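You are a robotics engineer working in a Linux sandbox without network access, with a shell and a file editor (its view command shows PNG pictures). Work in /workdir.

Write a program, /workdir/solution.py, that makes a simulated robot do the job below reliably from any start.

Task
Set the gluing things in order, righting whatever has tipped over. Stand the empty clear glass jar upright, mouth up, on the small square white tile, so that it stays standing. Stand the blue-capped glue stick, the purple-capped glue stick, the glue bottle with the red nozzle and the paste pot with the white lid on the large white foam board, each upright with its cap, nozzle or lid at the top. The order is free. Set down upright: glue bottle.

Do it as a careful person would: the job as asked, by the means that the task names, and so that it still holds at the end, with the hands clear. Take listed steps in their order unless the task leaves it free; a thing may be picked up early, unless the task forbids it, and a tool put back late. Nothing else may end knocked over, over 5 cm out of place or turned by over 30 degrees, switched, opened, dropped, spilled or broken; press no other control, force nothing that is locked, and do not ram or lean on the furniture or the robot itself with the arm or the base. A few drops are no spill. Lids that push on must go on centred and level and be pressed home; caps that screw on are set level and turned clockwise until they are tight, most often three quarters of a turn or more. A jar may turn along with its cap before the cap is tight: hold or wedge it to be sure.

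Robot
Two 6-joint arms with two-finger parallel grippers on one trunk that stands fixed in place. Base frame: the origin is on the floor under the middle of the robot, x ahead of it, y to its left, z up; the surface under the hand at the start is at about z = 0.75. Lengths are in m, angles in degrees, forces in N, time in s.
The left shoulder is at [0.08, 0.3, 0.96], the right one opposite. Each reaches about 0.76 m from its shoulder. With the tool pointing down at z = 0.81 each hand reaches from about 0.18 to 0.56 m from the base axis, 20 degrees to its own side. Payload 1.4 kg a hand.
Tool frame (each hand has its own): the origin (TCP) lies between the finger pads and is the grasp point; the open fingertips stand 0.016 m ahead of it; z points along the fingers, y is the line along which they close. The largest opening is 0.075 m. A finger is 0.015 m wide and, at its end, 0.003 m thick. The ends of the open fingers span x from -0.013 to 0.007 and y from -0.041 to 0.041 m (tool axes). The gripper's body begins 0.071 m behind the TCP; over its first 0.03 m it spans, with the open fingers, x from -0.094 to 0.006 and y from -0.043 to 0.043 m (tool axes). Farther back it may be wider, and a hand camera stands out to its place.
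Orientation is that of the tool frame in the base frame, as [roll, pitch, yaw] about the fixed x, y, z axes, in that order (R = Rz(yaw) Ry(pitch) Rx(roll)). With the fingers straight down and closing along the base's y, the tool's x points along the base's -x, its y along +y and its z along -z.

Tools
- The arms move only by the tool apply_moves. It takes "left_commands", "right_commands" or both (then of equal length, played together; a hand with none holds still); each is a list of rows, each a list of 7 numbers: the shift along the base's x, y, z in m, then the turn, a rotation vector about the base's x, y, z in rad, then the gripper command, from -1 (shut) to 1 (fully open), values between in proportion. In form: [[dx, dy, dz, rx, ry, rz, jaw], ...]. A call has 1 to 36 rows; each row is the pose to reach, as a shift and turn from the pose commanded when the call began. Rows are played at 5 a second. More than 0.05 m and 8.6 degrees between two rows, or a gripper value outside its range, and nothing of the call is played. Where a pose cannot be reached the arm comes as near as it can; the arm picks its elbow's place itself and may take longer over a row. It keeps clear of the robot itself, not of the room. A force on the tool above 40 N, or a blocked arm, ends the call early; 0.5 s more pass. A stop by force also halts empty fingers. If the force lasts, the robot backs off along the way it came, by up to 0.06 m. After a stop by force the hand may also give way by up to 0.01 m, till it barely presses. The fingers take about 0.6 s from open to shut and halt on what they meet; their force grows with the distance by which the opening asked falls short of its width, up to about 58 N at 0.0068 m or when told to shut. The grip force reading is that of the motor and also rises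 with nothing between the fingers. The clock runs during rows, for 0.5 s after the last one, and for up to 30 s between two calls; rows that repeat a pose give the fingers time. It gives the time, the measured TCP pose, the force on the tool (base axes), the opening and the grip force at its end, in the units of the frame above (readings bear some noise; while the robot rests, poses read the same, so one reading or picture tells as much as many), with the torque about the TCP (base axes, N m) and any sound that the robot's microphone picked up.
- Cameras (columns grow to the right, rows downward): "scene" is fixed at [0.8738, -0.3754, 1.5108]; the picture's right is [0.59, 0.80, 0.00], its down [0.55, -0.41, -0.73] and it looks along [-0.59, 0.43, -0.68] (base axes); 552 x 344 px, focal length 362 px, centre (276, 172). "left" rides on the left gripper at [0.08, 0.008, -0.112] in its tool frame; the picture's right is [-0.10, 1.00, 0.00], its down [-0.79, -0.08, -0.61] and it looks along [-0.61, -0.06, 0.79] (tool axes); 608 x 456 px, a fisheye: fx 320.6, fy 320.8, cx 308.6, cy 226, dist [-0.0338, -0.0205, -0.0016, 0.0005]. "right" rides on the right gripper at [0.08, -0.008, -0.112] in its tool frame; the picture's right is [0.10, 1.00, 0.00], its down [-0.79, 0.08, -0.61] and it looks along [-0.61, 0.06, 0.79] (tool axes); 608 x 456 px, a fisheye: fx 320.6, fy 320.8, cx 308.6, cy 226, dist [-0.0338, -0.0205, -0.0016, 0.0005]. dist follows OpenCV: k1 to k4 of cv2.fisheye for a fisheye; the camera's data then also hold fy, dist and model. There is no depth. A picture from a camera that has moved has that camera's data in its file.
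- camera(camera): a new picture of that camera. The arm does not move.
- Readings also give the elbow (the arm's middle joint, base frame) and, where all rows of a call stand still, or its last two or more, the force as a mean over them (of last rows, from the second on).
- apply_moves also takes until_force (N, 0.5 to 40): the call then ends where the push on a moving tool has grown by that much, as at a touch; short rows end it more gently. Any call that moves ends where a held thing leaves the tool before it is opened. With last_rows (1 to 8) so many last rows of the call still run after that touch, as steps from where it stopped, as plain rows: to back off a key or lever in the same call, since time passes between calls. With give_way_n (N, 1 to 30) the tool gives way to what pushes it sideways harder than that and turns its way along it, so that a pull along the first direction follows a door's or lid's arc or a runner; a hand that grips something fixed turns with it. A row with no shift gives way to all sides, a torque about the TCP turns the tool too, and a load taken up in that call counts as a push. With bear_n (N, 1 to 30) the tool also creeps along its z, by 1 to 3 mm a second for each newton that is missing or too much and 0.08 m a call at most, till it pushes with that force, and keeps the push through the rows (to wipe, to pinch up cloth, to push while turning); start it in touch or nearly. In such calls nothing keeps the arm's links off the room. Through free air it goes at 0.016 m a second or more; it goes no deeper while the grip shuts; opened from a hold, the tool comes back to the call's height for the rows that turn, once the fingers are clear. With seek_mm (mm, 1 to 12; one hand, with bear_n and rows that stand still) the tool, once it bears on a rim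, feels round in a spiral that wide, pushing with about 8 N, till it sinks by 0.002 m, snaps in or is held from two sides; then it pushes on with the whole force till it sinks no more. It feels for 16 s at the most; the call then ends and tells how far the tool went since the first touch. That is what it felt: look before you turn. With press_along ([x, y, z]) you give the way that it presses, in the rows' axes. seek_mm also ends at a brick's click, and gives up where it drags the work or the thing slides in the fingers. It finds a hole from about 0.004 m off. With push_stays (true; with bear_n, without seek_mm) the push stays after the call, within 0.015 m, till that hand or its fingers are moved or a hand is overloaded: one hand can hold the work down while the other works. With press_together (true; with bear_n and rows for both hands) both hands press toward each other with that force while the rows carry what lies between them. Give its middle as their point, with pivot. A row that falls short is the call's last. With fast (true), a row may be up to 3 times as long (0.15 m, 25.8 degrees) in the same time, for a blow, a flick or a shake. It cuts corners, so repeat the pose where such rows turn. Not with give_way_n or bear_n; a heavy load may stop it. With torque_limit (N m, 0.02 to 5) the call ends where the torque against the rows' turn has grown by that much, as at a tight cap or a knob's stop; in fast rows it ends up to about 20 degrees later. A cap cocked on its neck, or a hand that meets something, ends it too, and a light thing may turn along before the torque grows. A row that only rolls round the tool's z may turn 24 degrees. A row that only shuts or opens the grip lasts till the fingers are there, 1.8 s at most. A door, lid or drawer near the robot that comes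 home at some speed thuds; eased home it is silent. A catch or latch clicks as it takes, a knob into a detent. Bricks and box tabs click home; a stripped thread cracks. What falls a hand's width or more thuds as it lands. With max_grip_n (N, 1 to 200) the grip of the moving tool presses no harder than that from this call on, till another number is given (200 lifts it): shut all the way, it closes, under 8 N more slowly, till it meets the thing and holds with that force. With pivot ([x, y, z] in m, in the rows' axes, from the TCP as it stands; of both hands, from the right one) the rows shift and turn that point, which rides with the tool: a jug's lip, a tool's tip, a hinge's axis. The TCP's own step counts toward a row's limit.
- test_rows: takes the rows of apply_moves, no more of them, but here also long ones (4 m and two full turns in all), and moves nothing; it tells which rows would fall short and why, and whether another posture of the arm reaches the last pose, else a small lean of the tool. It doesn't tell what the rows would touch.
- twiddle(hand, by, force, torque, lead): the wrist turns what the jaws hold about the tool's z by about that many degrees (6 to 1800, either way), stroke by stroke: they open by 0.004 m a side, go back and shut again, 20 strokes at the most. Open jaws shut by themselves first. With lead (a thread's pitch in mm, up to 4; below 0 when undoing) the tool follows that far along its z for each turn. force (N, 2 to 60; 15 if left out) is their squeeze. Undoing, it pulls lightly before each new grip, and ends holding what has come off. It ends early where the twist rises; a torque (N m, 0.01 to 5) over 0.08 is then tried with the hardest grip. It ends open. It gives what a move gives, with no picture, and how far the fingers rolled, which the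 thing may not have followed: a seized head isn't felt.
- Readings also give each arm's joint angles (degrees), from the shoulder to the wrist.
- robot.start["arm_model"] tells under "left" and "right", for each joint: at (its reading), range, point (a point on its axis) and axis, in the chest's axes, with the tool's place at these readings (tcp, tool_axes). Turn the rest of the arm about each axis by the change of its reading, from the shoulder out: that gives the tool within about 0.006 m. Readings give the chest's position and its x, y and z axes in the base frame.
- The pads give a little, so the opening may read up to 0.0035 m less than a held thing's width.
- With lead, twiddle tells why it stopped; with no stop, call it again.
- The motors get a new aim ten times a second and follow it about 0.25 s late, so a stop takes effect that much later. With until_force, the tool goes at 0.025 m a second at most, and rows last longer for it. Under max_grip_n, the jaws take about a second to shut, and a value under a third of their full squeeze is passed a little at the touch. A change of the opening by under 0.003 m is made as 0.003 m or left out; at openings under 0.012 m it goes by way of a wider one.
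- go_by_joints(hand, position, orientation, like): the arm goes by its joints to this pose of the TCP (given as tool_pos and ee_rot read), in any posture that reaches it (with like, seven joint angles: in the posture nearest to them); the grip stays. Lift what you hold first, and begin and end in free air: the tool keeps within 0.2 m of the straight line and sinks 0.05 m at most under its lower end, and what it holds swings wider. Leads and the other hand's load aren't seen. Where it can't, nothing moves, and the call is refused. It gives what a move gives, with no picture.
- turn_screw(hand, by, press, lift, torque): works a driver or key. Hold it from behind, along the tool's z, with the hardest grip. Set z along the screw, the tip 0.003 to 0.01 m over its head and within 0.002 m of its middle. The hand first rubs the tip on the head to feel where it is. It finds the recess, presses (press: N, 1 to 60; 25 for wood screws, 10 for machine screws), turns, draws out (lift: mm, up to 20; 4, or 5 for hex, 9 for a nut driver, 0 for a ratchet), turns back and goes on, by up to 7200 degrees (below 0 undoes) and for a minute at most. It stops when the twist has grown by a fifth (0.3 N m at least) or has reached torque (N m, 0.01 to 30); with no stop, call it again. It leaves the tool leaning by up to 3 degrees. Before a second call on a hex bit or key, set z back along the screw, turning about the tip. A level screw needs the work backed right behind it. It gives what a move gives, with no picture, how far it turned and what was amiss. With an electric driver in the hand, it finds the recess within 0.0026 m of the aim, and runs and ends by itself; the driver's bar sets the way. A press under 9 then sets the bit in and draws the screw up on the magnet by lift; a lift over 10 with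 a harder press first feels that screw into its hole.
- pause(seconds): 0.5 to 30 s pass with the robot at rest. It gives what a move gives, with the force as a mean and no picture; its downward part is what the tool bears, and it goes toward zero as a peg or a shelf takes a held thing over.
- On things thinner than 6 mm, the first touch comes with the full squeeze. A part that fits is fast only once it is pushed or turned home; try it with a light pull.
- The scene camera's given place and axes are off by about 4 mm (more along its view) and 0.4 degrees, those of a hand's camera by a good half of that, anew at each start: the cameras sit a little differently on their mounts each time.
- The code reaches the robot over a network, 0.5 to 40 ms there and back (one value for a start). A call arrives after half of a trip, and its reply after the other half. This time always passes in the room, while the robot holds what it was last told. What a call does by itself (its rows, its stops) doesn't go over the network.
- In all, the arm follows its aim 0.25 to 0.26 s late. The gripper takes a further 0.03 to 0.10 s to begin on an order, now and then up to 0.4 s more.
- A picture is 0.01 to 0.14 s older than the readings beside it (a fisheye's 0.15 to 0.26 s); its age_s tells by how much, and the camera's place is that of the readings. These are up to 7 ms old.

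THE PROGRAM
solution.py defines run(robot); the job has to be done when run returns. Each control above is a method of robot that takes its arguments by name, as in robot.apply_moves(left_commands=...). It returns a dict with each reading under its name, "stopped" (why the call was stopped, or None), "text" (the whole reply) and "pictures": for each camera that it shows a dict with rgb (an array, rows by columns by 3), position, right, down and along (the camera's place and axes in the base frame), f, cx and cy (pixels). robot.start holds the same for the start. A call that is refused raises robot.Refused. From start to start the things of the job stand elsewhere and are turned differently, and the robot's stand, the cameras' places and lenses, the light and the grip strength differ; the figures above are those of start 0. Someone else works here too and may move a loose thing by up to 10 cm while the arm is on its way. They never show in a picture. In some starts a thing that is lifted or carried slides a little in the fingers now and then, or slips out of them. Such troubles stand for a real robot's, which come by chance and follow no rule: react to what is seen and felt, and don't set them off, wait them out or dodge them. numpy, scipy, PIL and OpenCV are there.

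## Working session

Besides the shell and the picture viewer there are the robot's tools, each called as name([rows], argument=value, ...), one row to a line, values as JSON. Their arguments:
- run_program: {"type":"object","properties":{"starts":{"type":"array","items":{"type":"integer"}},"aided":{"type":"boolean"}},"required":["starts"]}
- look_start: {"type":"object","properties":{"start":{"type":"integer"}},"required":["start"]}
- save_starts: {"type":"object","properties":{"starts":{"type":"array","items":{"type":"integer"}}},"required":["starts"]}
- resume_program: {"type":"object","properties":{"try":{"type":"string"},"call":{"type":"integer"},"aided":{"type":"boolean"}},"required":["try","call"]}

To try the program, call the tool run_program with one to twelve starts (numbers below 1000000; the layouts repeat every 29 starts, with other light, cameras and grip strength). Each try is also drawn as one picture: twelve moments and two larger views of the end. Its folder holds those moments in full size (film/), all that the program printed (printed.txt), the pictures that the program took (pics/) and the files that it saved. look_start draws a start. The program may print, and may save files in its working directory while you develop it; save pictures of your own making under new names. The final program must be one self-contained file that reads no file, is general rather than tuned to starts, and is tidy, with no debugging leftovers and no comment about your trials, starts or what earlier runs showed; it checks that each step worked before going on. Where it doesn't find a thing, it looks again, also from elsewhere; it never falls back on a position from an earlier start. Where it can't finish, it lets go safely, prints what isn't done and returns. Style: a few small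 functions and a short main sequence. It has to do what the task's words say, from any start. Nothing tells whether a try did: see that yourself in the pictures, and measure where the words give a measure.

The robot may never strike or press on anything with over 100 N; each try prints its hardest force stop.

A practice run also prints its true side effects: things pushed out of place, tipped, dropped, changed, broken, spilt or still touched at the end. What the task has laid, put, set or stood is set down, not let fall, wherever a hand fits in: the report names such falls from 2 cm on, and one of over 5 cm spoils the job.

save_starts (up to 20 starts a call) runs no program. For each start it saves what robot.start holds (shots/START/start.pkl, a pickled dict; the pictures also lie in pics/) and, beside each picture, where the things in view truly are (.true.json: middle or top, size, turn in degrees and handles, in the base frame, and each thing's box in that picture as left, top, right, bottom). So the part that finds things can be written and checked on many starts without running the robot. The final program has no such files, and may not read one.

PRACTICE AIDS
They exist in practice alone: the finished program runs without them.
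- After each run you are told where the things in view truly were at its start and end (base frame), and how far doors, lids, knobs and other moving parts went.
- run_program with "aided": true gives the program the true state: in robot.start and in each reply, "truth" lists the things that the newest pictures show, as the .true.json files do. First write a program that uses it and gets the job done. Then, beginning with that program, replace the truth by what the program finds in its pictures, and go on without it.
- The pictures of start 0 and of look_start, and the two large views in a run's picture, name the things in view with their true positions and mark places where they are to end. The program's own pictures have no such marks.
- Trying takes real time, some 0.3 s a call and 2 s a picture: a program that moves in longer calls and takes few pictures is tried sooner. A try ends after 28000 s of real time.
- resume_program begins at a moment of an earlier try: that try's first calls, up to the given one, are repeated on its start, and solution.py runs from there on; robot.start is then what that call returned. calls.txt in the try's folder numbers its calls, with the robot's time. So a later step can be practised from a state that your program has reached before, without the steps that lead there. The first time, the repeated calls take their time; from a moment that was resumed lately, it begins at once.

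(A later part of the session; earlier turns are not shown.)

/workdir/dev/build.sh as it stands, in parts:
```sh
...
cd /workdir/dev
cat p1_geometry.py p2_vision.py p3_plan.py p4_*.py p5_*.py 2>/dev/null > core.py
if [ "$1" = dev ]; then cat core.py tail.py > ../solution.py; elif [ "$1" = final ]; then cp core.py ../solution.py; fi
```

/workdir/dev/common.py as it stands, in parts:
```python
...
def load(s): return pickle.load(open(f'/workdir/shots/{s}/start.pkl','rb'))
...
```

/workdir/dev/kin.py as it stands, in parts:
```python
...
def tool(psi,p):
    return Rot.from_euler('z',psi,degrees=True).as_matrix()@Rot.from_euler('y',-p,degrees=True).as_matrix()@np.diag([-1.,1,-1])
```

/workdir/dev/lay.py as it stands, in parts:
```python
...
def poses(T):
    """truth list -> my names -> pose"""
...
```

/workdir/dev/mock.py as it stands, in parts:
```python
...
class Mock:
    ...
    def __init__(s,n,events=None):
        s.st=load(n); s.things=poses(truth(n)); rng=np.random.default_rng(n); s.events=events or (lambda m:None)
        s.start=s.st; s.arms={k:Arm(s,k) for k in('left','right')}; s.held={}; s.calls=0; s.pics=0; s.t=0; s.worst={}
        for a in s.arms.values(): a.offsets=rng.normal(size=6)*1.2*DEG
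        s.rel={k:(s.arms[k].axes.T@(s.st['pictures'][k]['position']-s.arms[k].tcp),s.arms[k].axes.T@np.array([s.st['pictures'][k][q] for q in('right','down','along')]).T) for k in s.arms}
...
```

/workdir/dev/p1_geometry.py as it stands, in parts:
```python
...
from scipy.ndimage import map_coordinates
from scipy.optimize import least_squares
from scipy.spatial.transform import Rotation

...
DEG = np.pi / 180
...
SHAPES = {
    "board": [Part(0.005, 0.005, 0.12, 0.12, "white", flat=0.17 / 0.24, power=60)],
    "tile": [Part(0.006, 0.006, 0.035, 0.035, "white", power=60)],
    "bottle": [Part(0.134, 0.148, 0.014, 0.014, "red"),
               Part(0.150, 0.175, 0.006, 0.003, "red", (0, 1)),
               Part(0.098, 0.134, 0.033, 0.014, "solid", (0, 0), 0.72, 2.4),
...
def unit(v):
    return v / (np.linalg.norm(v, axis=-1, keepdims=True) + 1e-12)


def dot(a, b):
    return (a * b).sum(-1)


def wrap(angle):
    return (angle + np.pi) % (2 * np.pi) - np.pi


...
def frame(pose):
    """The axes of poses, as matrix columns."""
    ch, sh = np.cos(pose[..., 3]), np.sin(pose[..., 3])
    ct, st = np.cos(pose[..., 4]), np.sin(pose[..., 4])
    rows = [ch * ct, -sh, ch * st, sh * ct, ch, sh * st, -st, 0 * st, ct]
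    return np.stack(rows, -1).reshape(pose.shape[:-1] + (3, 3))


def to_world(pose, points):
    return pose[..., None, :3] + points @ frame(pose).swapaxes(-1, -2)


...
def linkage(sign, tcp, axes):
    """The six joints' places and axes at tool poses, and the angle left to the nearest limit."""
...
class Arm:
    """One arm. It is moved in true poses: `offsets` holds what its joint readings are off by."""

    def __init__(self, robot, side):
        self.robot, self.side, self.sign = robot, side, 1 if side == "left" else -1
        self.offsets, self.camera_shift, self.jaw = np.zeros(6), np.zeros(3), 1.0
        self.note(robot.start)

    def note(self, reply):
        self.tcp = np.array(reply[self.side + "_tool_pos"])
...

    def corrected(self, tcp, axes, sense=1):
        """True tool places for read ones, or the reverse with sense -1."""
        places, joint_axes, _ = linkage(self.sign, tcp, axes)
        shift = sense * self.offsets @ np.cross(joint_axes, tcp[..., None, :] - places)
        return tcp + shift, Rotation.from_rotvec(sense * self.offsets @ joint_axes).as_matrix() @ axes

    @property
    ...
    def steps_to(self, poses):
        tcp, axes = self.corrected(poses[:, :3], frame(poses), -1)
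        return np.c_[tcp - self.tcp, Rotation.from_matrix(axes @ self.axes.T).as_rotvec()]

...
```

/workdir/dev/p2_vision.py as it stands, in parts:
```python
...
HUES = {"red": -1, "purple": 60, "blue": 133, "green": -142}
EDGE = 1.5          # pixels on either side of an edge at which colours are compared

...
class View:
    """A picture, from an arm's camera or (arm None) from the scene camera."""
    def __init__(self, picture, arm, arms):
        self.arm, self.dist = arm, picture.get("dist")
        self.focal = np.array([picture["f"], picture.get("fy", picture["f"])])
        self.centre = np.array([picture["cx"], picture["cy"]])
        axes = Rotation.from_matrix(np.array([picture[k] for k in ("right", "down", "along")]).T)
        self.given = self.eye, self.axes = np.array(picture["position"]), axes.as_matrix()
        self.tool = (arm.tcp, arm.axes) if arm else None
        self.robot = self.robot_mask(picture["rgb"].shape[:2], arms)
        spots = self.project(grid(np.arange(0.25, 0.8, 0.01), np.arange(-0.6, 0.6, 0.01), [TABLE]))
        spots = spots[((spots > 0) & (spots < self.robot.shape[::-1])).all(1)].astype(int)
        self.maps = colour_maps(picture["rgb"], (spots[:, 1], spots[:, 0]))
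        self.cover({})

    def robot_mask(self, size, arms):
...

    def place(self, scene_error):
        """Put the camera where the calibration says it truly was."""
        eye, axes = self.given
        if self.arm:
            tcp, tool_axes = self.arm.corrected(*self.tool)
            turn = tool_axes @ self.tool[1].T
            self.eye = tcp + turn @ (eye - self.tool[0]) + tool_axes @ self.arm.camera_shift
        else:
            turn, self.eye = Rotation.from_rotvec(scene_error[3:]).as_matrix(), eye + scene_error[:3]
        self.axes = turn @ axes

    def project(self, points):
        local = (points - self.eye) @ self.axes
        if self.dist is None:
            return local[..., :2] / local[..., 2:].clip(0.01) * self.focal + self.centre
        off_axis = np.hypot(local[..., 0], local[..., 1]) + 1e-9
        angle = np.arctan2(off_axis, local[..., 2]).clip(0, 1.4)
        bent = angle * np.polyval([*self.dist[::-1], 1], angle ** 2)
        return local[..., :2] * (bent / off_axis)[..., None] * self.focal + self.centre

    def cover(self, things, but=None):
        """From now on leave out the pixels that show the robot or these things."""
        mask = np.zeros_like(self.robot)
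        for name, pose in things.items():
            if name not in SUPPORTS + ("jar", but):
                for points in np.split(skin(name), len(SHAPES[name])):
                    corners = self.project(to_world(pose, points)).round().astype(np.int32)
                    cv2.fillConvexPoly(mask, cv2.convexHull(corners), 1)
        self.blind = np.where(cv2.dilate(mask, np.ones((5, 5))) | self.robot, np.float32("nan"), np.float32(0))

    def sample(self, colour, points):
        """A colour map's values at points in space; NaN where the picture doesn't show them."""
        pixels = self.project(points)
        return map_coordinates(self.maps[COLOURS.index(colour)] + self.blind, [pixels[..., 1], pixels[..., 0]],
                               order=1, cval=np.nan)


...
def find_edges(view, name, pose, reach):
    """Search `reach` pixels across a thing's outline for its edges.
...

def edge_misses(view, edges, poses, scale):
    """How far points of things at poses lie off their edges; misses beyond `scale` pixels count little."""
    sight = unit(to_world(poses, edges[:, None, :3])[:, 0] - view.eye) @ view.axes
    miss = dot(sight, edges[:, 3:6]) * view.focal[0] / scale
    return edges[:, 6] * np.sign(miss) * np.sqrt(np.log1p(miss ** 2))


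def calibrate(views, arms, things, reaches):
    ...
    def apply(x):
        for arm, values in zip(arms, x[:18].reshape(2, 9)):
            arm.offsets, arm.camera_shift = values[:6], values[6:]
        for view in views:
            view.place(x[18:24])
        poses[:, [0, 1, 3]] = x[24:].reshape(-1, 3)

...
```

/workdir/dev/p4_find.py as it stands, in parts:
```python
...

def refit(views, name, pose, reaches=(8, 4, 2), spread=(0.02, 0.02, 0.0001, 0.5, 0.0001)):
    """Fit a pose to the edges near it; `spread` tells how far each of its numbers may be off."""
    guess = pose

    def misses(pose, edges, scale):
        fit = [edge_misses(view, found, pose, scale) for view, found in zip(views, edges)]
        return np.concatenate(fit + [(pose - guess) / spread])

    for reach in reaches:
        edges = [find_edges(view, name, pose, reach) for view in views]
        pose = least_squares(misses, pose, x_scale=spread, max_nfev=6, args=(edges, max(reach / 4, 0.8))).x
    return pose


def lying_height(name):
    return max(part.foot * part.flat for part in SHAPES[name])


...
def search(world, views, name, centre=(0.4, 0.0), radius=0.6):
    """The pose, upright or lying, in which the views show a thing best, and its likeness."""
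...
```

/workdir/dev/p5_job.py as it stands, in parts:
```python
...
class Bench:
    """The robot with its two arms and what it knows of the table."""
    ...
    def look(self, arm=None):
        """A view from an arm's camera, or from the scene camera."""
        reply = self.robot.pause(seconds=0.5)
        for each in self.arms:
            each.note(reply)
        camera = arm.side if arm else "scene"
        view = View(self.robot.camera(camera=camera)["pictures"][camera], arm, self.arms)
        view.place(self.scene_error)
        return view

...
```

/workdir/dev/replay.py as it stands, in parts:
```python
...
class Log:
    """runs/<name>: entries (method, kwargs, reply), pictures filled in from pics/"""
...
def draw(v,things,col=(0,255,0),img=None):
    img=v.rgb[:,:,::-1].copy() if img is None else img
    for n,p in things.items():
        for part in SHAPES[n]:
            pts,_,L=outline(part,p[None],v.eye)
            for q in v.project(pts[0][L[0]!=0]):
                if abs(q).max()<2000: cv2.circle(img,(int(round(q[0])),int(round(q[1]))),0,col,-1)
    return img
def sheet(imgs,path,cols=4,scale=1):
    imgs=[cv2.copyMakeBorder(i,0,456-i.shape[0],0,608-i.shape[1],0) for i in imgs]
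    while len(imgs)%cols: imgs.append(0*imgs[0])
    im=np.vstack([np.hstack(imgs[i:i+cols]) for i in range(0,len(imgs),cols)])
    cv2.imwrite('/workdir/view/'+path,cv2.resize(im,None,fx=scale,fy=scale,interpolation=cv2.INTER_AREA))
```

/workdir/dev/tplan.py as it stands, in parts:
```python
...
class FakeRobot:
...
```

View /workdir/view/t.png

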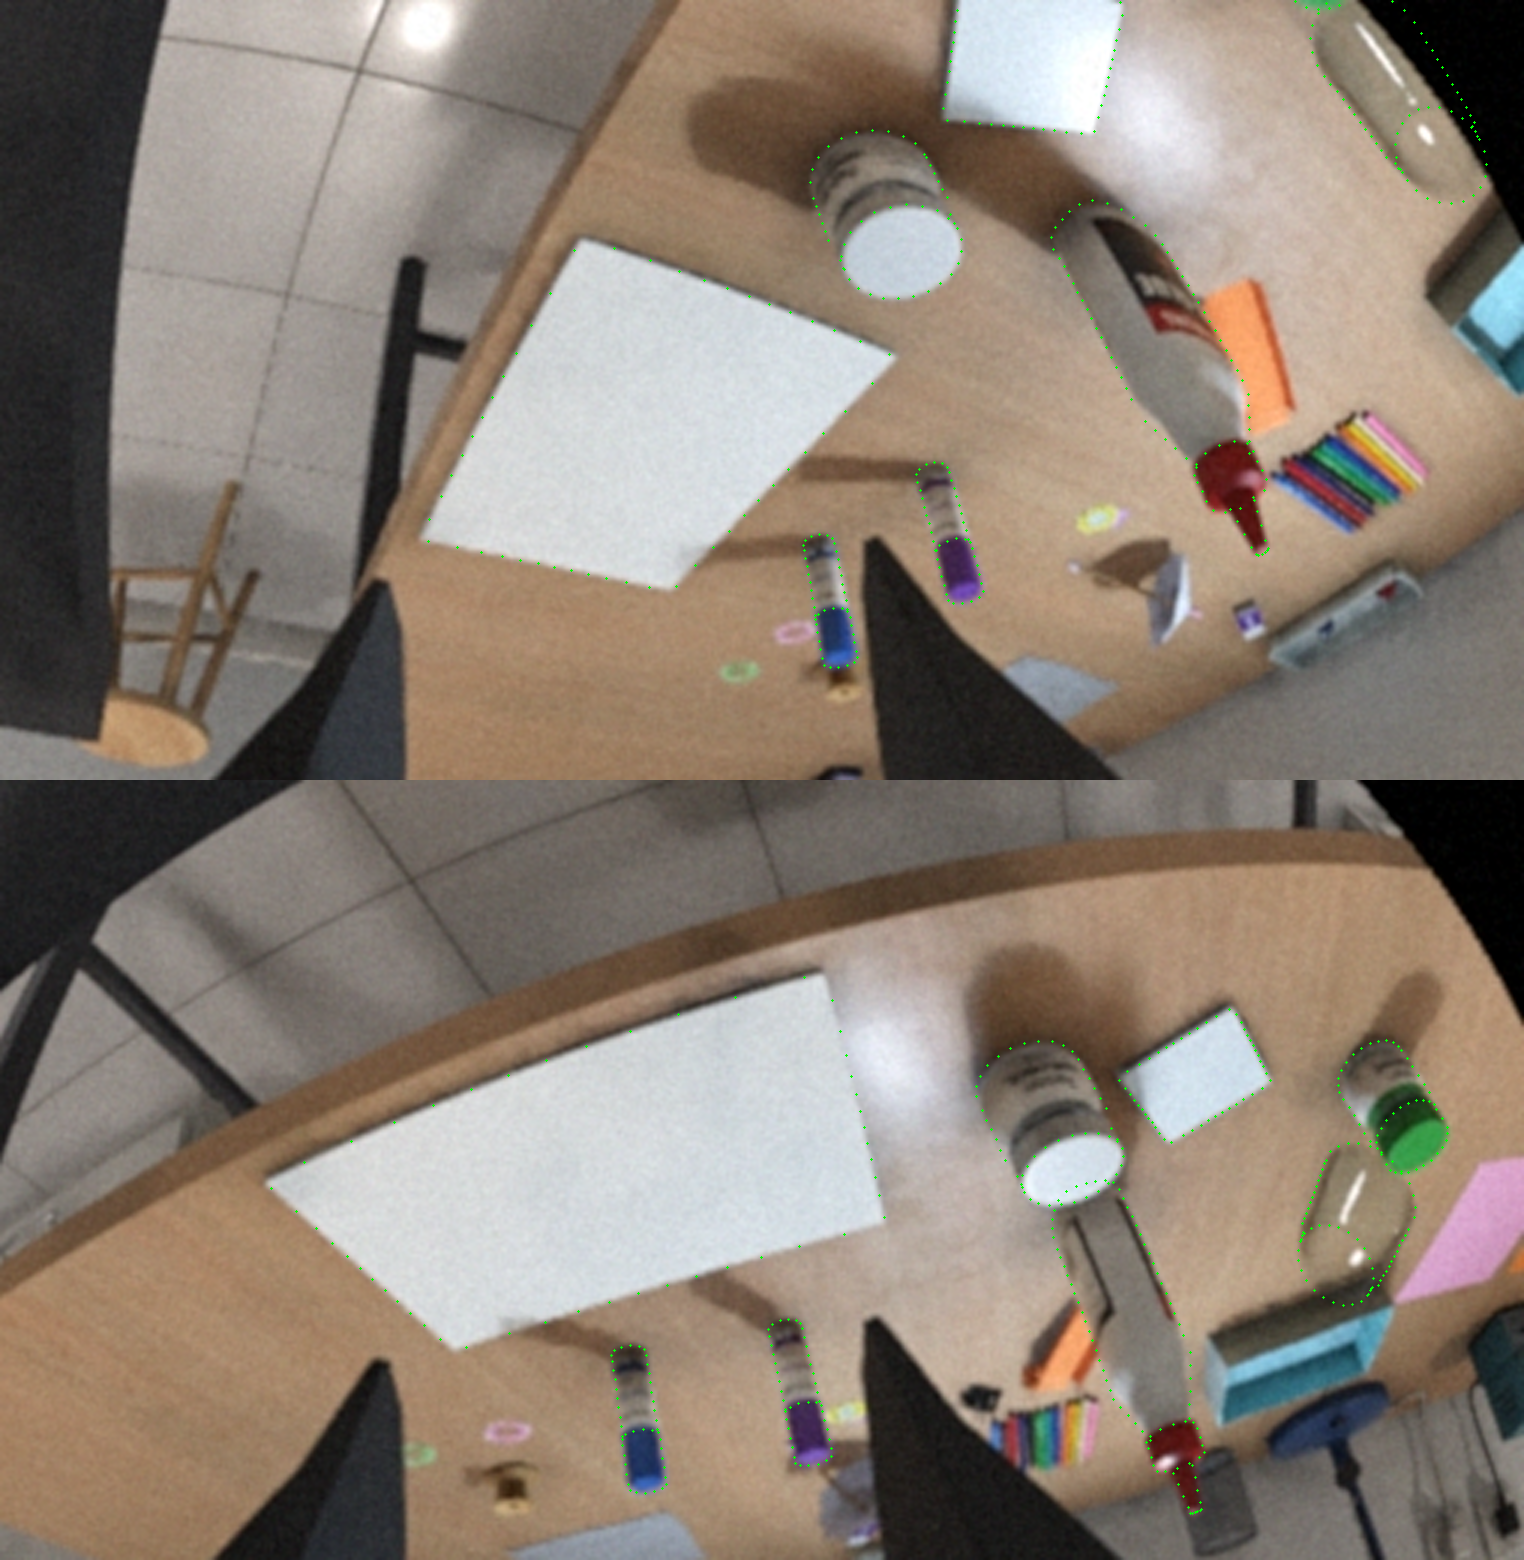

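```bash
cd /workdir/dev; cat > tmodel.py <<'E'
from tcal import *
D=pickle.load(open('perview.pkl','rb'))
groups={}
for e in D: groups.setdefault(e[:2],[]).append(e)
def design(sign,tool,eye):
    pl,ax,_=linkage(sign,*tool)
    J=np.r_[np.cross(ax,eye-pl).T,ax.T]      # 6x6: camera shift, turn per joint offset
    C=np.r_[tool[1],np.zeros((3,3))]; Cr=np.r_[np.zeros((3,3)),tool[1]]
    # gravity torques: masses at link points
    pts=[(pl[1]+pl[2])/2,(pl[2]+pl[3])/2,pl[4],pl[4]+0.05*tool[1][:,2]]; first=[1,2,3,5]; m=[1,1,0.5,0.7]
    tau=np.array([sum(mm*np.cross(p-pl[j],[0,0,-9.8])@ax[j] for p,mm,f in zip(pts,m,first) if f>=j) for j in range(6)])
    return J,C,Cr,J*tau
for useflex in (0,1):
    rows=[];rhs=[];n=len(groups)*12+6;W=[]
    for g,(k,es) in enumerate(groups.items()):
        for e in es:
            J,C,Cr,F=design(e[1],e[2],e[3][0]); A=np.zeros((6,n)); A[:,12*g:12*g+12]=np.c_[J,C,Cr]; A[:,-6:]=F*useflex
            y=np.r_[e[4][0]-e[3][0],Rotation.from_matrix(e[4][1]@e[3][1].T).as_rotvec()]
            rows.append(A);rhs.append(y);W.append(1/np.hypot(e[5],[.0005]*3+[.001]*3))
    A=np.vstack(rows);y=np.concatenate(rhs);W=np.concatenate(W)
    pr=np.diag(1/np.array(([2*DEG]*6+[.002]*3+[.25*DEG]*3)*len(groups)+[1]*6))
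    x=np.linalg.lstsq(np.r_[A*W[:,None],pr],np.r_[y*W,np.zeros(n)],rcond=None)[0]
    r=(y-A@x).reshape(-1,6); print('flex',useflex,'chi',np.sqrt((((y-A@x)*W)**2).mean()),'median res',np.median(abs(r),0)*np.r_[[1e3]*3,[57]*3],'flex deg/Nm',(x[-6:]/DEG*10).round(1)/10)
    for g,k in enumerate(groups): print(k,x[12*g:12*g+6]/DEG,x[12*g+6:12*g+9]*1e3,x[12*g+9:12*g+12]/DEG)
E
python tmodel.py
```

```text
flex 0 chi 1.8562095236102911 median res [1.2 1.8 1.2 0.2 0.2 0.1] flex deg/Nm [ 0. -0.  0.  0.  0. -0.]
('008_start2', 1) [ 0.4  2.4 -4.1  5.6  1.5  0.7] [ 1.  -0.1  7.8] [-0.1 -0.1  0. ]
('008_start2', -1) [ 0.3  0.6 -1.1  1.2 -1.3 -0.8] [1.1 0.1 2.3] [-0.2  0.  -0. ]
('008_start5', 1) [ 1.1  1.7 -2.2  3.6 -0.  -2.6] [ 1.6 -1.9 -0.7] [-0.3 -0.2  0. ]
('008_start5', -1) [-0.5  1.  -0.7  1.4  0.4  2. ] [2.1 1.6 0.3] [-0.1 -0.1 -0. ]
('008_start9', 1) [ 1.4  1.5 -2.3  4.3 -0.5 -0.1] [1.9 0.4 0.6] [-0.1 -0.2 -0. ]
('008_start9', -1) [-1.8  0.7 -1.5  2.2  2.8 -1.8] [2.2 1.7 2.3] [-0.2  0.2 -0.1]
('008_start23', 1) [-0.   2.1 -3.5  4.3  1.   1.6] [1.8 0.6 4.6] [ 0.  -0.1  0. ]
('008_start23', -1) [ 1.9  1.2 -1.6  0.9 -4.3  0.4] [ 3.5  1.5 -0.4] [-0.5  0.1 -0.1]
flex 1 chi 1.8430656100083112 median res [1.2 1.7 1.2 0.2 0.2 0.1] flex deg/Nm [-0.  -0.  -0.  -0.3 -1.6  0. ]
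('008_start2', 1) [ 0.4  2.4 -3.7  5.5  1.6  0.6] [ 1.1 -0.1  7.1] [-0.1  0.1  0. ]
('008_start2', -1) [ 0.3  0.7 -0.9  1.2 -1.3 -0.8] [1.2 0.  2.1] [-0.1 -0.1 -0. ]
('008_start5', 1) [ 1.1  1.8 -2.   3.6  0.1 -2.6] [ 1.7 -2.  -1. ] [-0.3 -0.2  0. ]
('008_start5', -1) [-0.5  1.1 -0.5  1.4  0.3  2. ] [2.2 1.7 0.2] [-0.2 -0.2 -0. ]
('008_start9', 1) [ 1.4  1.5 -2.   4.2 -0.4 -0.1] [1.9 0.3 0. ] [-0.1  0.  -0. ]
('008_start9', -1) [-1.8  0.8 -1.3  2.2  2.8 -1.8] [2.2 1.6 2.1] [-0.1  0.1 -0.1]
('008_start23', 1) [-0.   2.2 -3.3  4.3  1.   1.6] [1.8 0.7 4.3] [-0.  -0.1  0. ]
('008_start23', -1) [ 1.9  1.3 -1.3  0.9 -4.3  0.4] [ 3.6  1.5 -0.6] [-0.4  0.  -0.1]
```

```bash
cd /workdir/dev; python - <<'E'
s=open('p2_vision.py').read()
a=s.index('def edge_misses')
s=s[:a]+'''def edge_equations(view, edges, pose, reach):
    """Weighted rows: how each edge's miss changes with the camera's shift and turn (6 numbers)
    and with the thing's pose (5), and the miss itself in pixels. Stray edges count little."""
    points = to_world(pose, edges[:, :3])
    rays = points - view.eye
    push = edges[:, 3:6] @ view.axes.T * view.focal[0] / np.linalg.norm(rays, axis=1, keepdims=True)
    miss, lever = dot(push, rays), np.cross(points - pose[:3], push)
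    rows = np.c_[-push, np.cross(push, rays), push, lever[:, 2], lever @ frame(pose)[:, 1], miss]
    return rows * (edges[:, 6] / np.hypot(1, miss / max(reach / 5, 0.8)))[:, None]


def newton_step(slopes, misses, strayed, spread):
    """The change that best cuts the misses and keeps the unknowns within their spread."""
    return -np.linalg.solve(slopes.T @ slopes + np.diag(spread ** -2.0), slopes.T @ misses + strayed / spread ** 2)


def calibrate(views, arms, things, reaches):
    """Fit the joints' offsets, the cameras' places and the things' poses to the edges in all views.

    The unknowns: 9 for each arm, 6 for each view's own error, 5 for each thing.
    """
    own = [[0.001] * 3 + [0.15 * DEG] * 3 if view.arm else [0.005] * 3 + [0.4 * DEG] * 3 for view in views]
    spread = np.concatenate([([2.5 * DEG] * 6 + [0.002] * 3) * 2, *own, PLACE_SPREAD * len(things)])
    expected = np.concatenate([np.zeros(18 + 6 * len(views)), *things.values()])
    x = np.concatenate([arm.errors for arm in arms] + [view.error for view in views] + list(things.values()))
    first_thing = 18 + 6 * len(views)
    for reach in reaches:
        found = [(i, k, name, find_edges(view.covering(things, but=name), name, things[name], reach))
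                 for i, view in enumerate(views) for k, name in enumerate(things)]
        for _ in range(4):
            slopes, misses = [], []
            for i, k, name, edges in found:
                view = views[i]
                rows = 0.5 * edge_equations(view, edges, things[name], reach)
                slope = np.zeros((len(rows), len(x)))
                slope[:, 18 + 6 * i:][:, :6] = rows[:, :6]
                slope[:, first_thing + 5 * k:][:, :5] = rows[:, 6:11]
                if view.arm:
                    slope[:, 9 * arms.index(view.arm):][:, :9] = rows[:, :6] @ view.slopes
                slopes.append(slope)
                misses.append(rows[:, 11])
            x = x + newton_step(np.vstack(slopes), np.concatenate(misses), x - expected, spread)
            for arm, errors in zip(arms, x[:18].reshape(2, 9)):
                arm.errors = errors
            for view, error in zip(views, x[18:first_thing].reshape(-1, 6)):
                view.place(error)
            things.update(zip(things, x[first_thing:].reshape(-1, 5)))

'''
a=s.index('    def place(self'); b=s.index('    def project(self')
s=s[:a]+'''    def place(self, error):
        """Put the camera where it truly was, given the arm's errors and its own shift and turn."""
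        self.error, (eye, axes) = error, self.given
        if self.arm:
            tcp, tool_axes = self.arm.corrected(*self.tool)
            turn = tool_axes @ self.tool[1].T
            eye, axes = tcp + turn @ (eye - self.tool[0]) + tool_axes @ self.arm.errors[6:], turn @ axes
            places, joint_axes, _ = linkage(self.arm.sign, *self.tool)
            self.slopes = np.block([[np.cross(joint_axes, eye - places).T, tool_axes], [joint_axes.T, np.zeros((3, 3))]])
        self.eye, self.axes = eye + error[:3], Rotation.from_rotvec(error[3:]).as_matrix() @ axes

'''+s[b:]
s=s.replace('''    def cover(self, things, but=None):
        """From now on leave out the pixels that show the robot or these things."""''','''    def covering(self, things, but=None):
        """This view, from now on without the pixels that show the robot or these things."""''')
s=s.replace('''np.float32("nan"), np.float32(0))
''','''np.float32("nan"), np.float32(0))
        return self
''').replace("        self.cover({})\n","        self.place(np.zeros(6))\n")
s=s.replace("EDGE = 1.5 ","PLACE_SPREAD = [0.1, 0.1, 1e-5, 1.0, 1e-5]      # a thing at rest is free only in x, y and heading\nEDGE = 1.5 ")
open('p2_vision.py','w').write(s)
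s=open('p1_geometry.py').read()
s=s.replace('''    """One arm. It is moved in true poses: `offsets` holds what its joint readings are off by."""''','''    """One arm, moved in true poses. `errors`: what its six joints and its camera's place are off by."""''')
s=s.replace("self.offsets, self.camera_shift, self.jaw = np.zeros(6), np.zeros(3), 1.0","self.errors, self.jaw = np.zeros(9), 1.0")
s=s.replace('''        shift = sense * self.offsets @ np.cross(joint_axes, tcp[..., None, :] - places)
        return tcp + shift, Rotation.from_rotvec(sense * self.offsets @ joint_axes).as_matrix() @ axes
''','''        point, turn = tcp, np.eye(3)
        for joint in range(5, -1, -1):
            step = Rotation.from_rotvec(self.errors[joint] * joint_axes[..., joint, :])
            point = places[..., joint, :] + step.apply(point - places[..., joint, :])
            turn = step.as_matrix() @ turn
        return point, turn @ axes
''').replace('''    def corrected(self, tcp, axes, sense=1):
        """True tool places for read ones, or the reverse with sense -1."""''','''    def corrected(self, tcp, axes):
        """The true tool places for read ones."""''')
s=s.replace('''        tcp, axes = self.corrected(poses[:, :3], frame(poses), -1)
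''','''        """The shifts and turns, in read places, that take the hand to true poses."""
        tcp, axes = poses[:, :3], frame(poses)
        for _ in range(3):
            true_tcp, true_axes = self.corrected(tcp, axes)
            tcp, axes = tcp + poses[:, :3] - true_tcp, frame(poses) @ true_axes.swapaxes(1, 2) @ axes
''')
s=s.replace("from scipy.optimize import least_squares\n","")
open('p1_geometry.py','w').write(s)
s=open('p4_find.py').read()
a=s.index('def refit'); b=s.index('def lying_height')
s=s[:a]+'''def refit(views, name, guess, reaches=(8, 4, 2), spread=PLACE_SPREAD):
    """Fit a pose to the edges near it; `spread` tells how far each of its numbers may be off."""
    pose = guess
    for reach in reaches:
        found = [(view, find_edges(view, name, pose, reach)) for view in views]
        for _ in range(4):
            rows = np.vstack([edge_equations(view, edges, pose, reach) for view, edges in found])
            pose = pose + newton_step(rows[:, 6:11], rows[:, 11], pose - guess, np.array(spread))
    return pose


'''+s[b:]
s=s.replace('''    for view in views:
        view.cover(world.things, but=name)
''','''    views = [view.covering(world.things, but=name) for view in views]
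''').replace('''    for view in views:
        view.cover({})
    clutter = np.array([view.sample("solid", points) for view in views])''','''    clutter = np.array([view.covering({}).sample("solid", points) for view in views])''')
open('p4_find.py','w').write(s)
s=open('p5_job.py').read()
s=s.replace("        view.place(self.scene_error)\n","        if not arm:\n            view.place(self.scene_error)\n")
open('p5_job.py','w').write(s)
s=open('mock.py').read()
s=s.replace("a.offsets=rng.normal(size=6)*1.2*DEG","a.errors[:6]=rng.normal(size=6)*1.2*DEG")
open('mock.py','w').write(s)
E
sed -i 's/PLACE_SPREAD = \[0.1, 0.1, 1e-5, 1.0, 1e-5\]/PLACE_SPREAD = [0.1, 0.1, 1e-5, 0.3, 1e-5]/' p2_vision.py
./build.sh; cat > tcal.py <<'E'
from replay import *
np.set_printoptions(precision=1,suppress=True,linewidth=200)
def pinned(views,arms,P):
    keep=core.PLACE_SPREAD; core.PLACE_SPREAD=[3e-4,3e-4,1e-5,0.02,1e-5]
    calibrate(views,arms,{k:v.copy() for k,v in P.items()},(20,10,6,3,2)); core.PLACE_SPREAD=keep
def handerr(a,ref):
    out=[]
    for p in np.array([[0.55,0.15,0.79,-0.3,150*DEG],[0.38,0.2,0.8,-0.8,150*DEG],[0.4,-0.05,0.8,-0.8,130*DEG],[0.4,0.1,0.78,-1.3,220*DEG],[0.55,0.25,0.78,0,160*DEG]]):
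        p=p*[1,a.sign,1,a.sign,1]; st=a.steps_to(p[None])[0]; t=a.tcp+st[:3];R=Rotation.from_rotvec(st[3:]).as_matrix()@a.axes; keep=a.errors; a.errors=ref; t2,R2=a.corrected(t,R); a.errors=keep
        out.append(np.r_[(t2-p[:3])*1e3,Rotation.from_matrix(R2@frame(p).T).as_rotvec(degrees=True)])
    return np.array(out)
fe=lambda e:'%s %s'%(e[:6]/DEG,e[6:]*1e3)
if __name__=='__main__':
 for name in sys.argv[1:]:
    L=Log(name);b=Bench(L);views=L.views(b)[:11];w=b.world;P=L.truth0
    t=time.time()
    w.things['board'],sc=search(w,views[:1],'board')
    calibrate(views,b.arms,w.things,(40,25,12,6,3));print(name,'cal %.1fs'%(time.time()-t))
    for n in ('bottle','blue stick','purple stick','paint pot','tile','paste pot','jar'):
        t=time.time();w.things[n],sc=search(w,views,n);print('  ',n,(w.things[n]-P[n])[:3]*1e3,(wrap(w.things[n]-P[n])[3:]/DEG).round(),'%.2f %.1fs'%(sc,time.time()-t))
    o1=[a.errors.copy() for a in b.arms]
    t=time.time();calibrate(views,b.arms,w.things,(6,3,2));print('  after %.1fs'%(time.time()-t),*[(w.things[n]-P[n])[:2]*1e3 for n in P])
    sheet([draw(v,w.things) for v in views],'t.png',4,0.8)
    o2=[a.errors.copy() for a in b.arms]
    pinned(views,b.arms,P)
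    for a,p,q in zip(b.arms,o1,o2):
        ref=a.errors.copy(); print('  ',a.side,fe(ref))
        for o in (p,q): a.errors=o; print('      ',fe(o),'max hand err',abs(handerr(a,ref)).max(0))
E
python tcal.py 008_start2 008_start5 008_start9 008_start23
```

```text
008_start2 cal 0.3s
   bottle [-9.9  3.1 -0. ] [-173.   -0.] 0.38 2.7s
   blue stick [-8.1  2.2 -0. ] [24. -0.] 0.40 1.5s
   purple stick [-8.5  2.2 -0. ] [56. -0.] 0.40 1.5s
   paint pot [-12.5   4.6  -0. ] [12.  0.] 0.50 1.2s
   tile [-11.4   3.5  -0. ] [-90.  -0.] 0.53 0.8s
   paste pot [-9.   1.5 -0. ] [ 3. -0.] 0.48 3.5s
   jar [218.9 -23.4 -33. ] [ -1. -90.] 0.40 2.8s
  after 0.8s [219.8 -20.7] [-12.3   4.8] [-10.4   5.9] [-9.1  3.6] [-10.    3.6] [-13.3   4.2] [-8.4  4.7] [-9.4  4.8]
   left [ 0.4  2.7 -4.6  5.7  1.3  0.6] [2.8 0.  5.5]
       [ 0.3  1.7 -1.4  4.1  1.2 -0.1] [-0.7  0.5 -0.3] max hand err [13.7  7.6  5.7  0.3  0.8  0.5]
       [ 0.2  1.  -1.   4.1  1.4 -0.2] [ 0.5  0.1 -0.2] max hand err [15.   7.8  4.   0.4  0.6  0.5]
   right [ 0.4  0.7 -1.1  1.2 -1.4 -0.6] [1.3 0.6 1.8]
       [ 1.  -0.5  0.5  1.  -1.4 -0.5] [-0.3  0.5  0.4] max hand err [8.5 4.4 3.9 0.2 0.2 0.6]
       [ 1.3 -0.5  0.5  1.  -1.3 -0.3] [0.1 0.3 0.4] max hand err [10.2  7.5  4.1  0.2  0.3  0.7]
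008_start5 cal 0.3s
   bottle [-8.3  2.9 -0. ] [-2.  0.] 0.38 2.5s
   blue stick [-8.  1.  0.] [22. -0.] 0.37 1.4s
   purple stick [-8.7  1.6 -0. ] [25.  0.] 0.46 1.4s
   paint pot [-46.9  12.4  26. ] [-16.  90.] 0.41 1.3s
   tile [-14.    2.8  -0. ] [90.  0.] 0.51 0.8s
   paste pot [-11.6   2.7  -0. ] [ 9. -0.] 0.48 3.7s
   jar [  66.8 -231.    -0. ] [9. 0.] 0.36 3.1s
  after 0.9s [  65.3 -230.5] [-13.6   1.2] [-8.9  2. ] [-9.5 -0.5] [-11.    1.5] [-7.8  0.5] [-8.7  1.3] [-43.7   6.8]
   left [ 1.   1.2 -2.1  3.6 -0.2 -2.7] [3.  0.2 0.1]
       [ 0.8 -0.4  0.9  2.4 -0.5 -3.5] [ 0.3  0.7 -0.8] max hand err [13.8  5.8  2.9  0.6  0.8  0.6]
       [ 0.4 -0.4  0.7  2.5 -0.2 -3.6] [ 0.6  0.6 -1.1] max hand err [12.6  5.3  1.9  0.5  0.6  0.2]
   right [-0.5  0.9 -1.   1.8  0.2  2.1] [2.  2.2 1. ]
       [-0.1 -0.7  1.   1.4  0.5  1.8] [-0.1  1.6  0. ] max hand err [8.7 3.6 5.6 0.2 0.3 0.8]
       [ 0.  -0.1  0.4  1.7  0.4  1.8] [0.4 1.8 0. ] max hand err [7.4 4.2 3.9 0.3 0.4 0.8]
008_start9 cal 0.3s
   bottle [-11.9   2.3  -0. ] [-177.    0.] 0.44 2.6s
   blue stick [-9.6  2.6 -0. ] [28. -0.] 0.45 1.5s
   purple stick [-11.1   2.8  -0. ] [25. -0.] 0.48 1.5s
   paint pot [-13.3  -0.9  -0. ] [30.  0.] 0.41 1.3s
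   tile [-12.3  -1.1  -0. ] [-179.    0.] 0.47 0.9s
   paste pot [-11.7  -0.1  -0. ] [11.  0.] 0.52 3.7s
   jar [214.3 107.6 -33. ] [ -4. -90.] 0.31 2.9s
  after 0.9s [230.1 105.2] [-11.8  -2.5] [-10.2  -1.3] [-10.8  -2.4] [-10.5  -2.2] [-11.6  -1.6] [-10.3  -1.8] [-10.8  -1.7]
   left [ 1.6  1.8 -3.   4.7 -0.5 -0.1] [ 2.4 -0.5  1.8]
       [ 1.1  0.3  0.1  3.4 -0.8 -1.2] [-0.  -0.3 -0.8] max hand err [14.4  5.6  3.2  0.7  0.9  0.5]
       [ 0.6  0.8 -0.8  3.7 -0.5 -1.1] [ 0.8 -0.3 -1.6] max hand err [12.7  9.1  2.4  0.4  0.6  0.4]
   right [-1.5  0.6 -1.1  2.   2.4 -1.4] [2.5 2.  0.7]
       [-0.2 -0.5  0.2  2.2  1.8 -0.8] [ 0.8  2.8 -0.4] max hand err [11.5  9.1  5.7  0.8  0.6  1.2]
       [-1.5 -0.9  0.6  2.2  2.4 -1.7] [ 0.7  2.2 -0.4] max hand err [9.  5.8 7.2 0.5 0.5 0.3]
008_start23 cal 0.3s
   bottle [-9.8  2.2 -0. ] [175.  -0.] 0.48 2.6s
   blue stick [-10.    4.4  -0. ] [30.  0.] 0.32 1.5s
   purple stick [-10.9   2.7  -0. ] [24. -0.] 0.34 1.4s
   paint pot [-13.6   0.8  -0. ] [33.  0.] 0.47 1.3s
   tile [-13.3  -0.3   0. ] [90. -0.] 0.56 0.9s
   paste pot [-11.5   2.1   0. ] [-1.  0.] 0.53 3.8s
   jar [230.2 -52.  -33. ] [-11. -90.] 0.46 2.8s
  after 0.8s [230.7 -50.7] [-12.5   1.5] [-8.8  3.6] [-8.4  2.6] [-9.7  3.2] [-12.4   2.5] [-7.3  5.3] [-9.2  4.6]
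   left [ 0.3  1.8 -2.5  3.4  0.9  1.9] [1.3 1.  2. ]
       [-0.1  0.   0.3  2.5  0.7  1. ] [-0.6  1.8 -0.2] max hand err [12.8  4.6  3.4  0.5  0.7  0.4]
       [ 0.1  0.3 -0.3  2.9  0.8  1.2] [-0.4  1.9 -0.1] max hand err [10.5  4.8  3.8  0.4  0.6  0.5]
   right [ 1.6  1.7 -2.3  1.6 -4.1  0.1] [ 3.7  2.7 -0.4]
       [ 1.8 -0.6  0.9  0.4 -3.4 -0.3] [ 1.8  2.3 -0.6] max hand err [11.7  5.3  5.3  0.8  0.4  1. ]
       [ 2.4  1.1 -1.4  1.5 -4.   0.2] [ 2.7  2.4 -1.3] max hand err [7.7 6.5 1.8 0.1 0.3 0.8]
```

```bash
cd /workdir/dev; cat > tmodel2.py <<'E'
from tcal import *
import io,contextlib
with contextlib.redirect_stdout(io.StringIO()): from tmodel import *
# pooled fit with wide priors; print residuals per view and TCP error at a nominal pose
n=len(groups)*12
rows=[];rhs=[];W=[];E=[]
for g,(k,es) in enumerate(groups.items()):
    for e in es:
        J,C,Cr,F=design(e[1],e[2],e[3][0]); A=np.zeros((6,n)); A[:,12*g:12*g+12]=np.c_[J,C,Cr]
        rows.append(A);rhs.append(np.r_[e[4][0]-e[3][0],Rotation.from_matrix(e[4][1]@e[3][1].T).as_rotvec()]);W.append(1/np.hypot(e[5],[.0005]*3+[.001]*3));E.append(e)
A=np.vstack(rows);y=np.concatenate(rhs);W=np.concatenate(W)
pr=np.diag(1/np.array(([4*DEG]*6+[.003]*3+[.25*DEG]*3)*len(groups)))
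x=np.linalg.lstsq(np.r_[A*W[:,None],pr],np.r_[y*W,np.zeros(n)],rcond=None)[0]
r=(y-A@x).reshape(-1,6)
for e,q in zip(E,r):
    R=e[3][1]; print(e[0][4:],e[1],np.array(e[6])[[0,1,3,4,5,6]].round().astype(int),'cam-frame res',q[:3]@R*1e3,q[3:]@R/DEG,'sd',e[5][:3].max().round(4)*1e3)
for g,k in enumerate(groups):
    p=np.array([0.4,0.3*k[1],0.8,0,np.pi]); J=design(k[1],(p[:3],frame(p)),p[:3])[0]
    print(k,x[12*g:12*g+6]/DEG,x[12*g+6:12*g+9]*1e3,'tcp',J[:3]@x[12*g:12*g+6]*1e3)
E
python tmodel2.py
```

```text
start2 1 [ 44  -4 100  55  82 -13] cam-frame res [ 1.5 -3.8 -0.4] [0.1 0.2 0.1] sd 1.2
start2 1 [ 74  31  66  66 114  55] cam-frame res [ 2.2 -3.4  1.4] [-0.2  0.3  0.2] sd 1.1
start2 1 [ 14  18  87  62  52 -71] cam-frame res [0.7 1.  0.2] [ 0.1 -0.1 -0.1] sd 0.6
start2 1 [  7 -11 109  62  86  -8] cam-frame res [-3.7  1.   6.4] [-0.5 -0.2 -0.2] sd 1.4
start2 1 [-7 25 79 74 71 98] cam-frame res [ 0.1 -0.7 -4.9] [ 0.4 -0.6 -0.1] sd 2.8
start2 -1 [ 21 -21 115  66  91   6] cam-frame res [-0.8 -1.   2.4] [ 0.1 -0.1 -0. ] sd 1.6
start2 -1 [ 39  16  92  69 109 -96] cam-frame res [-0.7 -0.5 -0. ] [-0.1  0.1  0.1] sd 0.9
start2 -1 [ 9 23 80 77 81 98] cam-frame res [-0.2 -1.1 -0.7] [-0.2 -0.1 -0.1] sd 3.3
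start2 -1 [  7 -11 107  65  87  -7] cam-frame res [ 1.8 -1.1  1.9] [-0.  -0.  -0.1] sd 1.3
start2 -1 [-7 25 80 72 70 98] cam-frame res [-7.6  1.6 -1.6] [0.4 0.8 0.2] sd 3.2
start5 1 [ 56  -4 101  62  88  -4] cam-frame res [ 1.5 -3.8 -1.5] [ 0.3  0.1 -0. ] sd 1.0
start5 1 [ 42  33  68  75  71 102] cam-frame res [-1.9  2.3  2. ] [0.2 0.7 0.2] sd 1.5
start5 1 [ 25  14  89  71  60 -78] cam-frame res [ 0.2  1.4 -0.2] [ 0.2 -0.   0.2] sd 1.0
start5 1 [  8 -12 109  63  87  -8] cam-frame res [-0.9  1.8  1.6] [-0.5 -0.3 -0.1] sd 1.5
start5 1 [-8 25 79 73 70 98] cam-frame res [-3.5 -7.1 -9.5] [-0.4 -0.1 -0.2] sd 2.6
start5 -1 [ 52   7  99  72 100 -98] cam-frame res [ 1.1 -1.7 -0.3] [0.3 0.  0.5] sd 1.6
start5 -1 [ 34 -34 121  74  86 -12] cam-frame res [-7.  -2.2  0.9] [-0.   0.5  0. ] sd 1.4
start5 -1 [ 14   5 106  70  70  89] cam-frame res [1.8 1.7 1.4] [ 0.  -0.2 -0.3] sd 0.7
start5 -1 [  8 -11 108  64  88  -7] cam-frame res [2.6 0.6 0.5] [-0.2 -0.2 -0.3] sd 1.8
start5 -1 [-7 24 79 73 71 98] cam-frame res [ -2.4  -0.2 -11.4] [-0.3  0.7  0.1] sd 1.6
start9 1 [62 20 73 66 90  2] cam-frame res [ 1.8 -1.5  0. ] [0.1 0.2 0. ] sd 1.1
start9 1 [ 24   0 109  53  55 -61] cam-frame res [ 0.1 -1.2 -0.4] [ 0.1 -0.3 -0.1] sd 0.9
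start9 1 [ 87  36  58  75 118  69] cam-frame res [ 2.7 -4.1  1.3] [-0.3  0.2  0.2] sd 1.1
start9 1 [  8 -12 109  62  88  -6] cam-frame res [-2.9  3.8  5. ] [-0.5  0.1 -0. ] sd 0.9
start9 1 [-8 25 80 72 71 97] cam-frame res [ 8.9  5.5 -5.4] [ 1.5 -2.6 -0.8] sd 2.9
start9 -1 [  5   0 107  72  80  95] cam-frame res [0.2 2.2 1.9] [-0.3 -0.2  0.1] sd 2.8
start9 -1 [ 33   3 104  74  99 -87] cam-frame res [ 2.  -0.3 -0.7] [ 0.2 -0.4  0. ] sd 0.9
start9 -1 [ 20   4 102  75  90   4] cam-frame res [-1.8  2.5  1.3] [-0.  -0.1 -0.4] sd 1.3
start9 -1 [  8 -10 107  64  88  -6] cam-frame res [-1.3  0.1  1.3] [0.1 0.4 0.2] sd 1.0
start9 -1 [-7 25 80 73 71 98] cam-frame res [ 2.  -1.6 -1.7] [-0.2 -0.6 -0.2] sd 1.5
start23 1 [ 48  -4 102  62  91   3] cam-frame res [ 5.6 -0.7  0.8] [ 0.2  0.2 -0.2] sd 1.4
start23 1 [  63   31   70   74  109 -102] cam-frame res [-1.2  1.   1.6] [ 0.5  0.1 -0.1] sd 1.7
start23 1 [ 31  29  73  72  72 106] cam-frame res [-3.5 -0.7 -1.1] [-1.   0.3  0.3] sd 2.8
start23 1 [  8 -10 107  64  88  -6] cam-frame res [-0.8  0.5  2.8] [-0.  -0.1 -0. ] sd 1.0
start23 1 [-7 24 80 72 71 98] cam-frame res [ 0.3 -2.  -3.3] [-0.2 -0.1  0.1] sd 2.1
start23 -1 [ 35 -15 111  64  86  -9] cam-frame res [-1.5 -1.7  0.9] [-0.  -0.3 -0.1] sd 2.1
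start23 -1 [21 23 83 72 70 95] cam-frame res [-0.1  1.4 -0.1] [-0.2 -0.1 -0.1] sd 1.9
start23 -1 [  50   27   73   79   99 -101] cam-frame res [-0.2 -0.3 -0.2] [ 0.1  0.  -0. ] sd 0.7
start23 -1 [  7 -10 108  63  87  -8] cam-frame res [ 0.7 -1.3  1.4] [-0.1  0.2  0.1] sd 1.6
start23 -1 [-7 25 79 74 71 98] cam-frame res [0.5 2.1 2.9] [ 0.6 -0.6 -0.3] sd 15.100000000000001
('008_start2', 1) [ 0.5  2.4 -5.1  6.6  1.5  0.7] [ 3.1 -0.7 11.8] tcp [-1.   8.   6.5]
('008_start2', -1) [ 0.3  0.5 -1.5  1.6 -1.3 -0.8] [ 0.9 -0.   4.3] tcp [ 1.4 -2.8  2.8]
('008_start5', 1) [ 1.1  1.7 -2.4  3.8 -0.  -2.5] [ 1.8 -2.2  0.1] tcp [-4.8  4.7  0.6]
('008_start5', -1) [-0.5  1.  -0.8  1.5  0.4  2. ] [2.2 1.7 0.6] tcp [-4.  -0.4 -2.3]
('008_start9', 1) [ 1.4  1.5 -2.6  4.6 -0.5 -0.1] [2.4 0.2 1.6] tcp [-6.7  6.9  2.5]
('008_start9', -1) [-1.9  0.7 -1.9  2.7  2.8 -1.9] [2.  1.8 4.5] tcp [-0.6 -4.3  3.9]
('008_start23', 1) [-0.   2.  -4.3  5.1  1.   1.6] [1.6 0.9 8.3] tcp [0.8 3.9 5.3]
('008_start23', -1) [ 1.9  1.3 -1.6  0.9 -4.3  0.4] [ 3.9  1.7 -0.5] tcp [ 3.3 -0.9 -1.7]
```

```bash
cd /workdir/dev; cat > tlens.py <<'E'
from tcal import *
from scipy.optimize import least_squares
def pix_edges(v,P):
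    out=[]
    for n,p in P.items():
        if n=='jar': continue
        v.covering(P,but=n); keep=SHAPES[n]
        for part in keep:
            if part.colour=='solid': continue
            SHAPES[n]=[part]; e=find_edges(v,n,p,2.5); SHAPES[n]=keep
            X=to_world(p,e[:,:3]); N=e[:,3:6]@v.axes.T; X2=X-N*dot(N,X-v.eye)[:,None]
            u=v.project(X2); g=np.stack([(v.project(X2+1e-4*N)-u)],0)[0]
            t=v.project(X2+1e-4*np.cross(N,unit(X2-v.eye)))-u; nn=unit(np.c_[t[:,1],-t[:,0]]); nn*=np.sign(dot(nn,g))[:,None]
            out.append(np.c_[X,u,nn,e[:,6],np.full(len(X),part.colour=='white')])
    return np.vstack(out)
for name in sys.argv[1:]:
    L=Log(name);b=Bench(L);views=L.views(b)[:11];w=b.world;P=L.truth0
    w.things['board'],sc=search(w,views[:1],'board')
    calibrate(views,b.arms,w.things,(40,25,12,6,3)); pinned(views,b.arms,P)
    for arm in b.arms:
        V=[v for v in views if v.arm is arm]; E=[pix_edges(v,P) for v in V]; base=[(v.eye,v.axes,v.focal,v.centre,list(v.dist)) for v in V]
        def res(x):
            r=[]
            for v,e,bb,d in zip(V,E,base,x[6:].reshape(-1,6)):
                v.eye=bb[0]+d[:3]*1e-3; v.axes=Rotation.from_rotvec(d[3:]*DEG).as_matrix()@bb[1]; v.focal=bb[2]*(1+x[0]/100); v.centre=bb[3]+x[1:3]; v.dist=[bb[4][0]+x[3]/100]+bb[4][1:]
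                r.append((dot(v.project(e[:,:3])-e[:,3:5],e[:,5:7])+np.where(e[:,8],x[4],x[5]))*e[:,7])
            return np.concatenate(r+[x*0.01])
        x=np.zeros(6+6*len(V)); r0=least_squares(lambda y:res(np.r_[np.zeros(6),y]),x[6:],loss='cauchy',f_scale=0.5)
        r=least_squares(res,x,loss='cauchy',f_scale=0.5); sd=np.sqrt(np.diag(np.linalg.inv(r.jac.T@r.jac)))*0.3
        print(name,arm.side,'cost %.1f -> %.1f'%(r0.cost,r.cost),'f%% cx cy k1%% bias white, colour',np.array2string(r.x[:6],precision=2),'sd',np.array2string(sd[:6],precision=2),base[0][2],base[0][3])
E
python tlens.py 008_start2 008_start5 008_start9 008_start23
```

```text
008_start2 left cost 49.5 -> 42.2 f%% cx cy k1%% bias white, colour [ 0.37 -1.54 -1.08  0.16  0.23 -0.45] sd [0.24 1.17 1.04 0.15 0.03 0.05] [320.6 320.8] [308.6 226. ]
008_start2 right cost 65.2 -> 35.6 f%% cx cy k1%% bias white, colour [-0.15  0.66  3.35  0.74  0.38 -1.11] sd [0.21 0.77 0.85 0.14 0.03 0.04] [320.6 320.8] [308.6 226. ]
008_start5 left cost 52.1 -> 46.7 f%% cx cy k1%% bias white, colour [ 0.37  0.6   2.91  0.26  0.02 -0.77] sd [0.24 1.04 0.83 0.12 0.03 0.05] [320.6 320.8] [308.6 226. ]
008_start5 right cost 67.1 -> 45.5 f%% cx cy k1%% bias white, colour [-0.34  1.34  0.72  0.08  0.25 -1.57] sd [0.25 0.81 0.82 0.14 0.03 0.05] [320.6 320.8] [308.6 226. ]
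008_start9 left cost 46.7 -> 43.4 f%% cx cy k1%% bias white, colour [ 1.1  -0.86  2.64 -0.19 -0.18 -0.34] sd [0.27 1.2  1.24 0.14 0.03 0.06] [320.6 320.8] [308.6 226. ]
008_start9 right cost 59.1 -> 40.3 f%% cx cy k1%% bias white, colour [ 0.43 -0.46  3.44  0.05 -0.02 -1.23] sd [0.27 0.75 0.94 0.13 0.02 0.04] [320.6 320.8] [308.6 226. ]
008_start23 left cost 47.9 -> 38.7 f%% cx cy k1%% bias white, colour [ 0.34 -0.06  0.91  0.35  0.24 -0.66] sd [0.32 1.1  0.88 0.17 0.03 0.07] [320.6 320.8] [308.6 226. ]
008_start23 right cost 35.3 -> 33.7 f%% cx cy k1%% bias white, colour [ 0.06  0.26  5.17  0.41  0.13 -0.26] sd [0.2  0.86 1.08 0.11 0.04 0.07] [320.6 320.8] [308.6 226. ]
```

```bash
cd /workdir/dev; cat > ttips.py <<'E'
from replay import *
from tplan import FakeRobot
np.set_printoptions(precision=1,suppress=True,linewidth=200)
crops=[];R=[]
for s in range(40):
    st=load(s);b=Bench(FakeRobot(st))
    for a in b.arms:
        p=st['pictures'][a.side];v=View(p,a,b.arms);g=cv2.GaussianBlur(p['rgb'].max(2).astype(np.float32),(0,0),0.7)
        tips=a.tcp+np.array([[0.005,-0.039,0.016],[0.005,0.039,0.016]])@a.axes.T; out=[]
        for u in v.project(tips):
            x0,y0=np.round(u).astype(int)-20; win=g[y0:y0+41,x0:x0+41]
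            dark=win<(np.percentile(win,5)+np.percentile(win,70))/2
            n,lab=cv2.connectedComponents(dark.astype(np.uint8)); k=np.bincount(lab[-1][lab[-1]>0]).argmax() if dark[-1].any() else 0
            ys,xs=np.nonzero(lab==k); top=ys<=ys.min()+3
            out+=[xs[top].mean()+x0-u[0],ys.min()+y0-u[1]]
            if s<10:
                c=cv2.resize(p['rgb'][y0:y0+41,x0:x0+41,::-1],None,fx=4,fy=4,interpolation=cv2.INTER_NEAREST); cv2.circle(c,(int((u[0]-x0+.5)*4),int((u[1]-y0+.5)*4)),2,(0,255,0),-1); cv2.circle(c,(int((xs[top].mean()+.5)*4),int((ys.min()+.5)*4)),2,(0,0,255),-1); crops.append(c)
        R.append(out)
R=np.array(R)
for k in (0,1): print(np.median(R[k::2],0),1.48*np.median(abs(R[k::2]-np.median(R[k::2],0)),0))
print(np.c_[R[:12],R[:12,2]-R[:12,0],R[:12,3]-R[:12,1]])
cv2.imwrite('../view/t.png',np.vstack([np.hstack(crops[i:i+8]) for i in range(0,40,8)]))
E
python ttips.py
```

```text
[-0.8 -0.9  2.1 -1.2] [3.  2.4 3.5 2.1]
[-2.6 -1.3 -1.2 -2.1] [3.7 4.1 3.7 3.5]
[[  0.6  -2.2   4.2  -2.4   3.7  -0.1]
 [ -5.3  -5.3  -1.6  -4.9   3.8   0.4]
 [ -0.5   5.5   1.1   5.5   1.6  -0. ]
 [ -4.8   0.1   0.5   0.2   5.3   0.1]
 [ -1.6   1.3  -0.5   1.    1.   -0.3]
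 [ -2.7   0.1  -0.9   1.    1.8   1. ]
 [  1.1   0.5   2.4   0.3   1.2  -0.2]
 [ -0.3  -0.1  -2.5   0.2  -2.2   0.3]
 [ -2.2  -0.7  -2.9  -0.9  -0.7  -0.1]
 [ -8.1  -0.8  -3.9   0.3   4.2   1.1]
 [  1.1   0.4 -18.2  -5.8 -19.3  -6.2]
 [ -5.1   1.5  -2.6   1.4   2.5  -0.1]]
```

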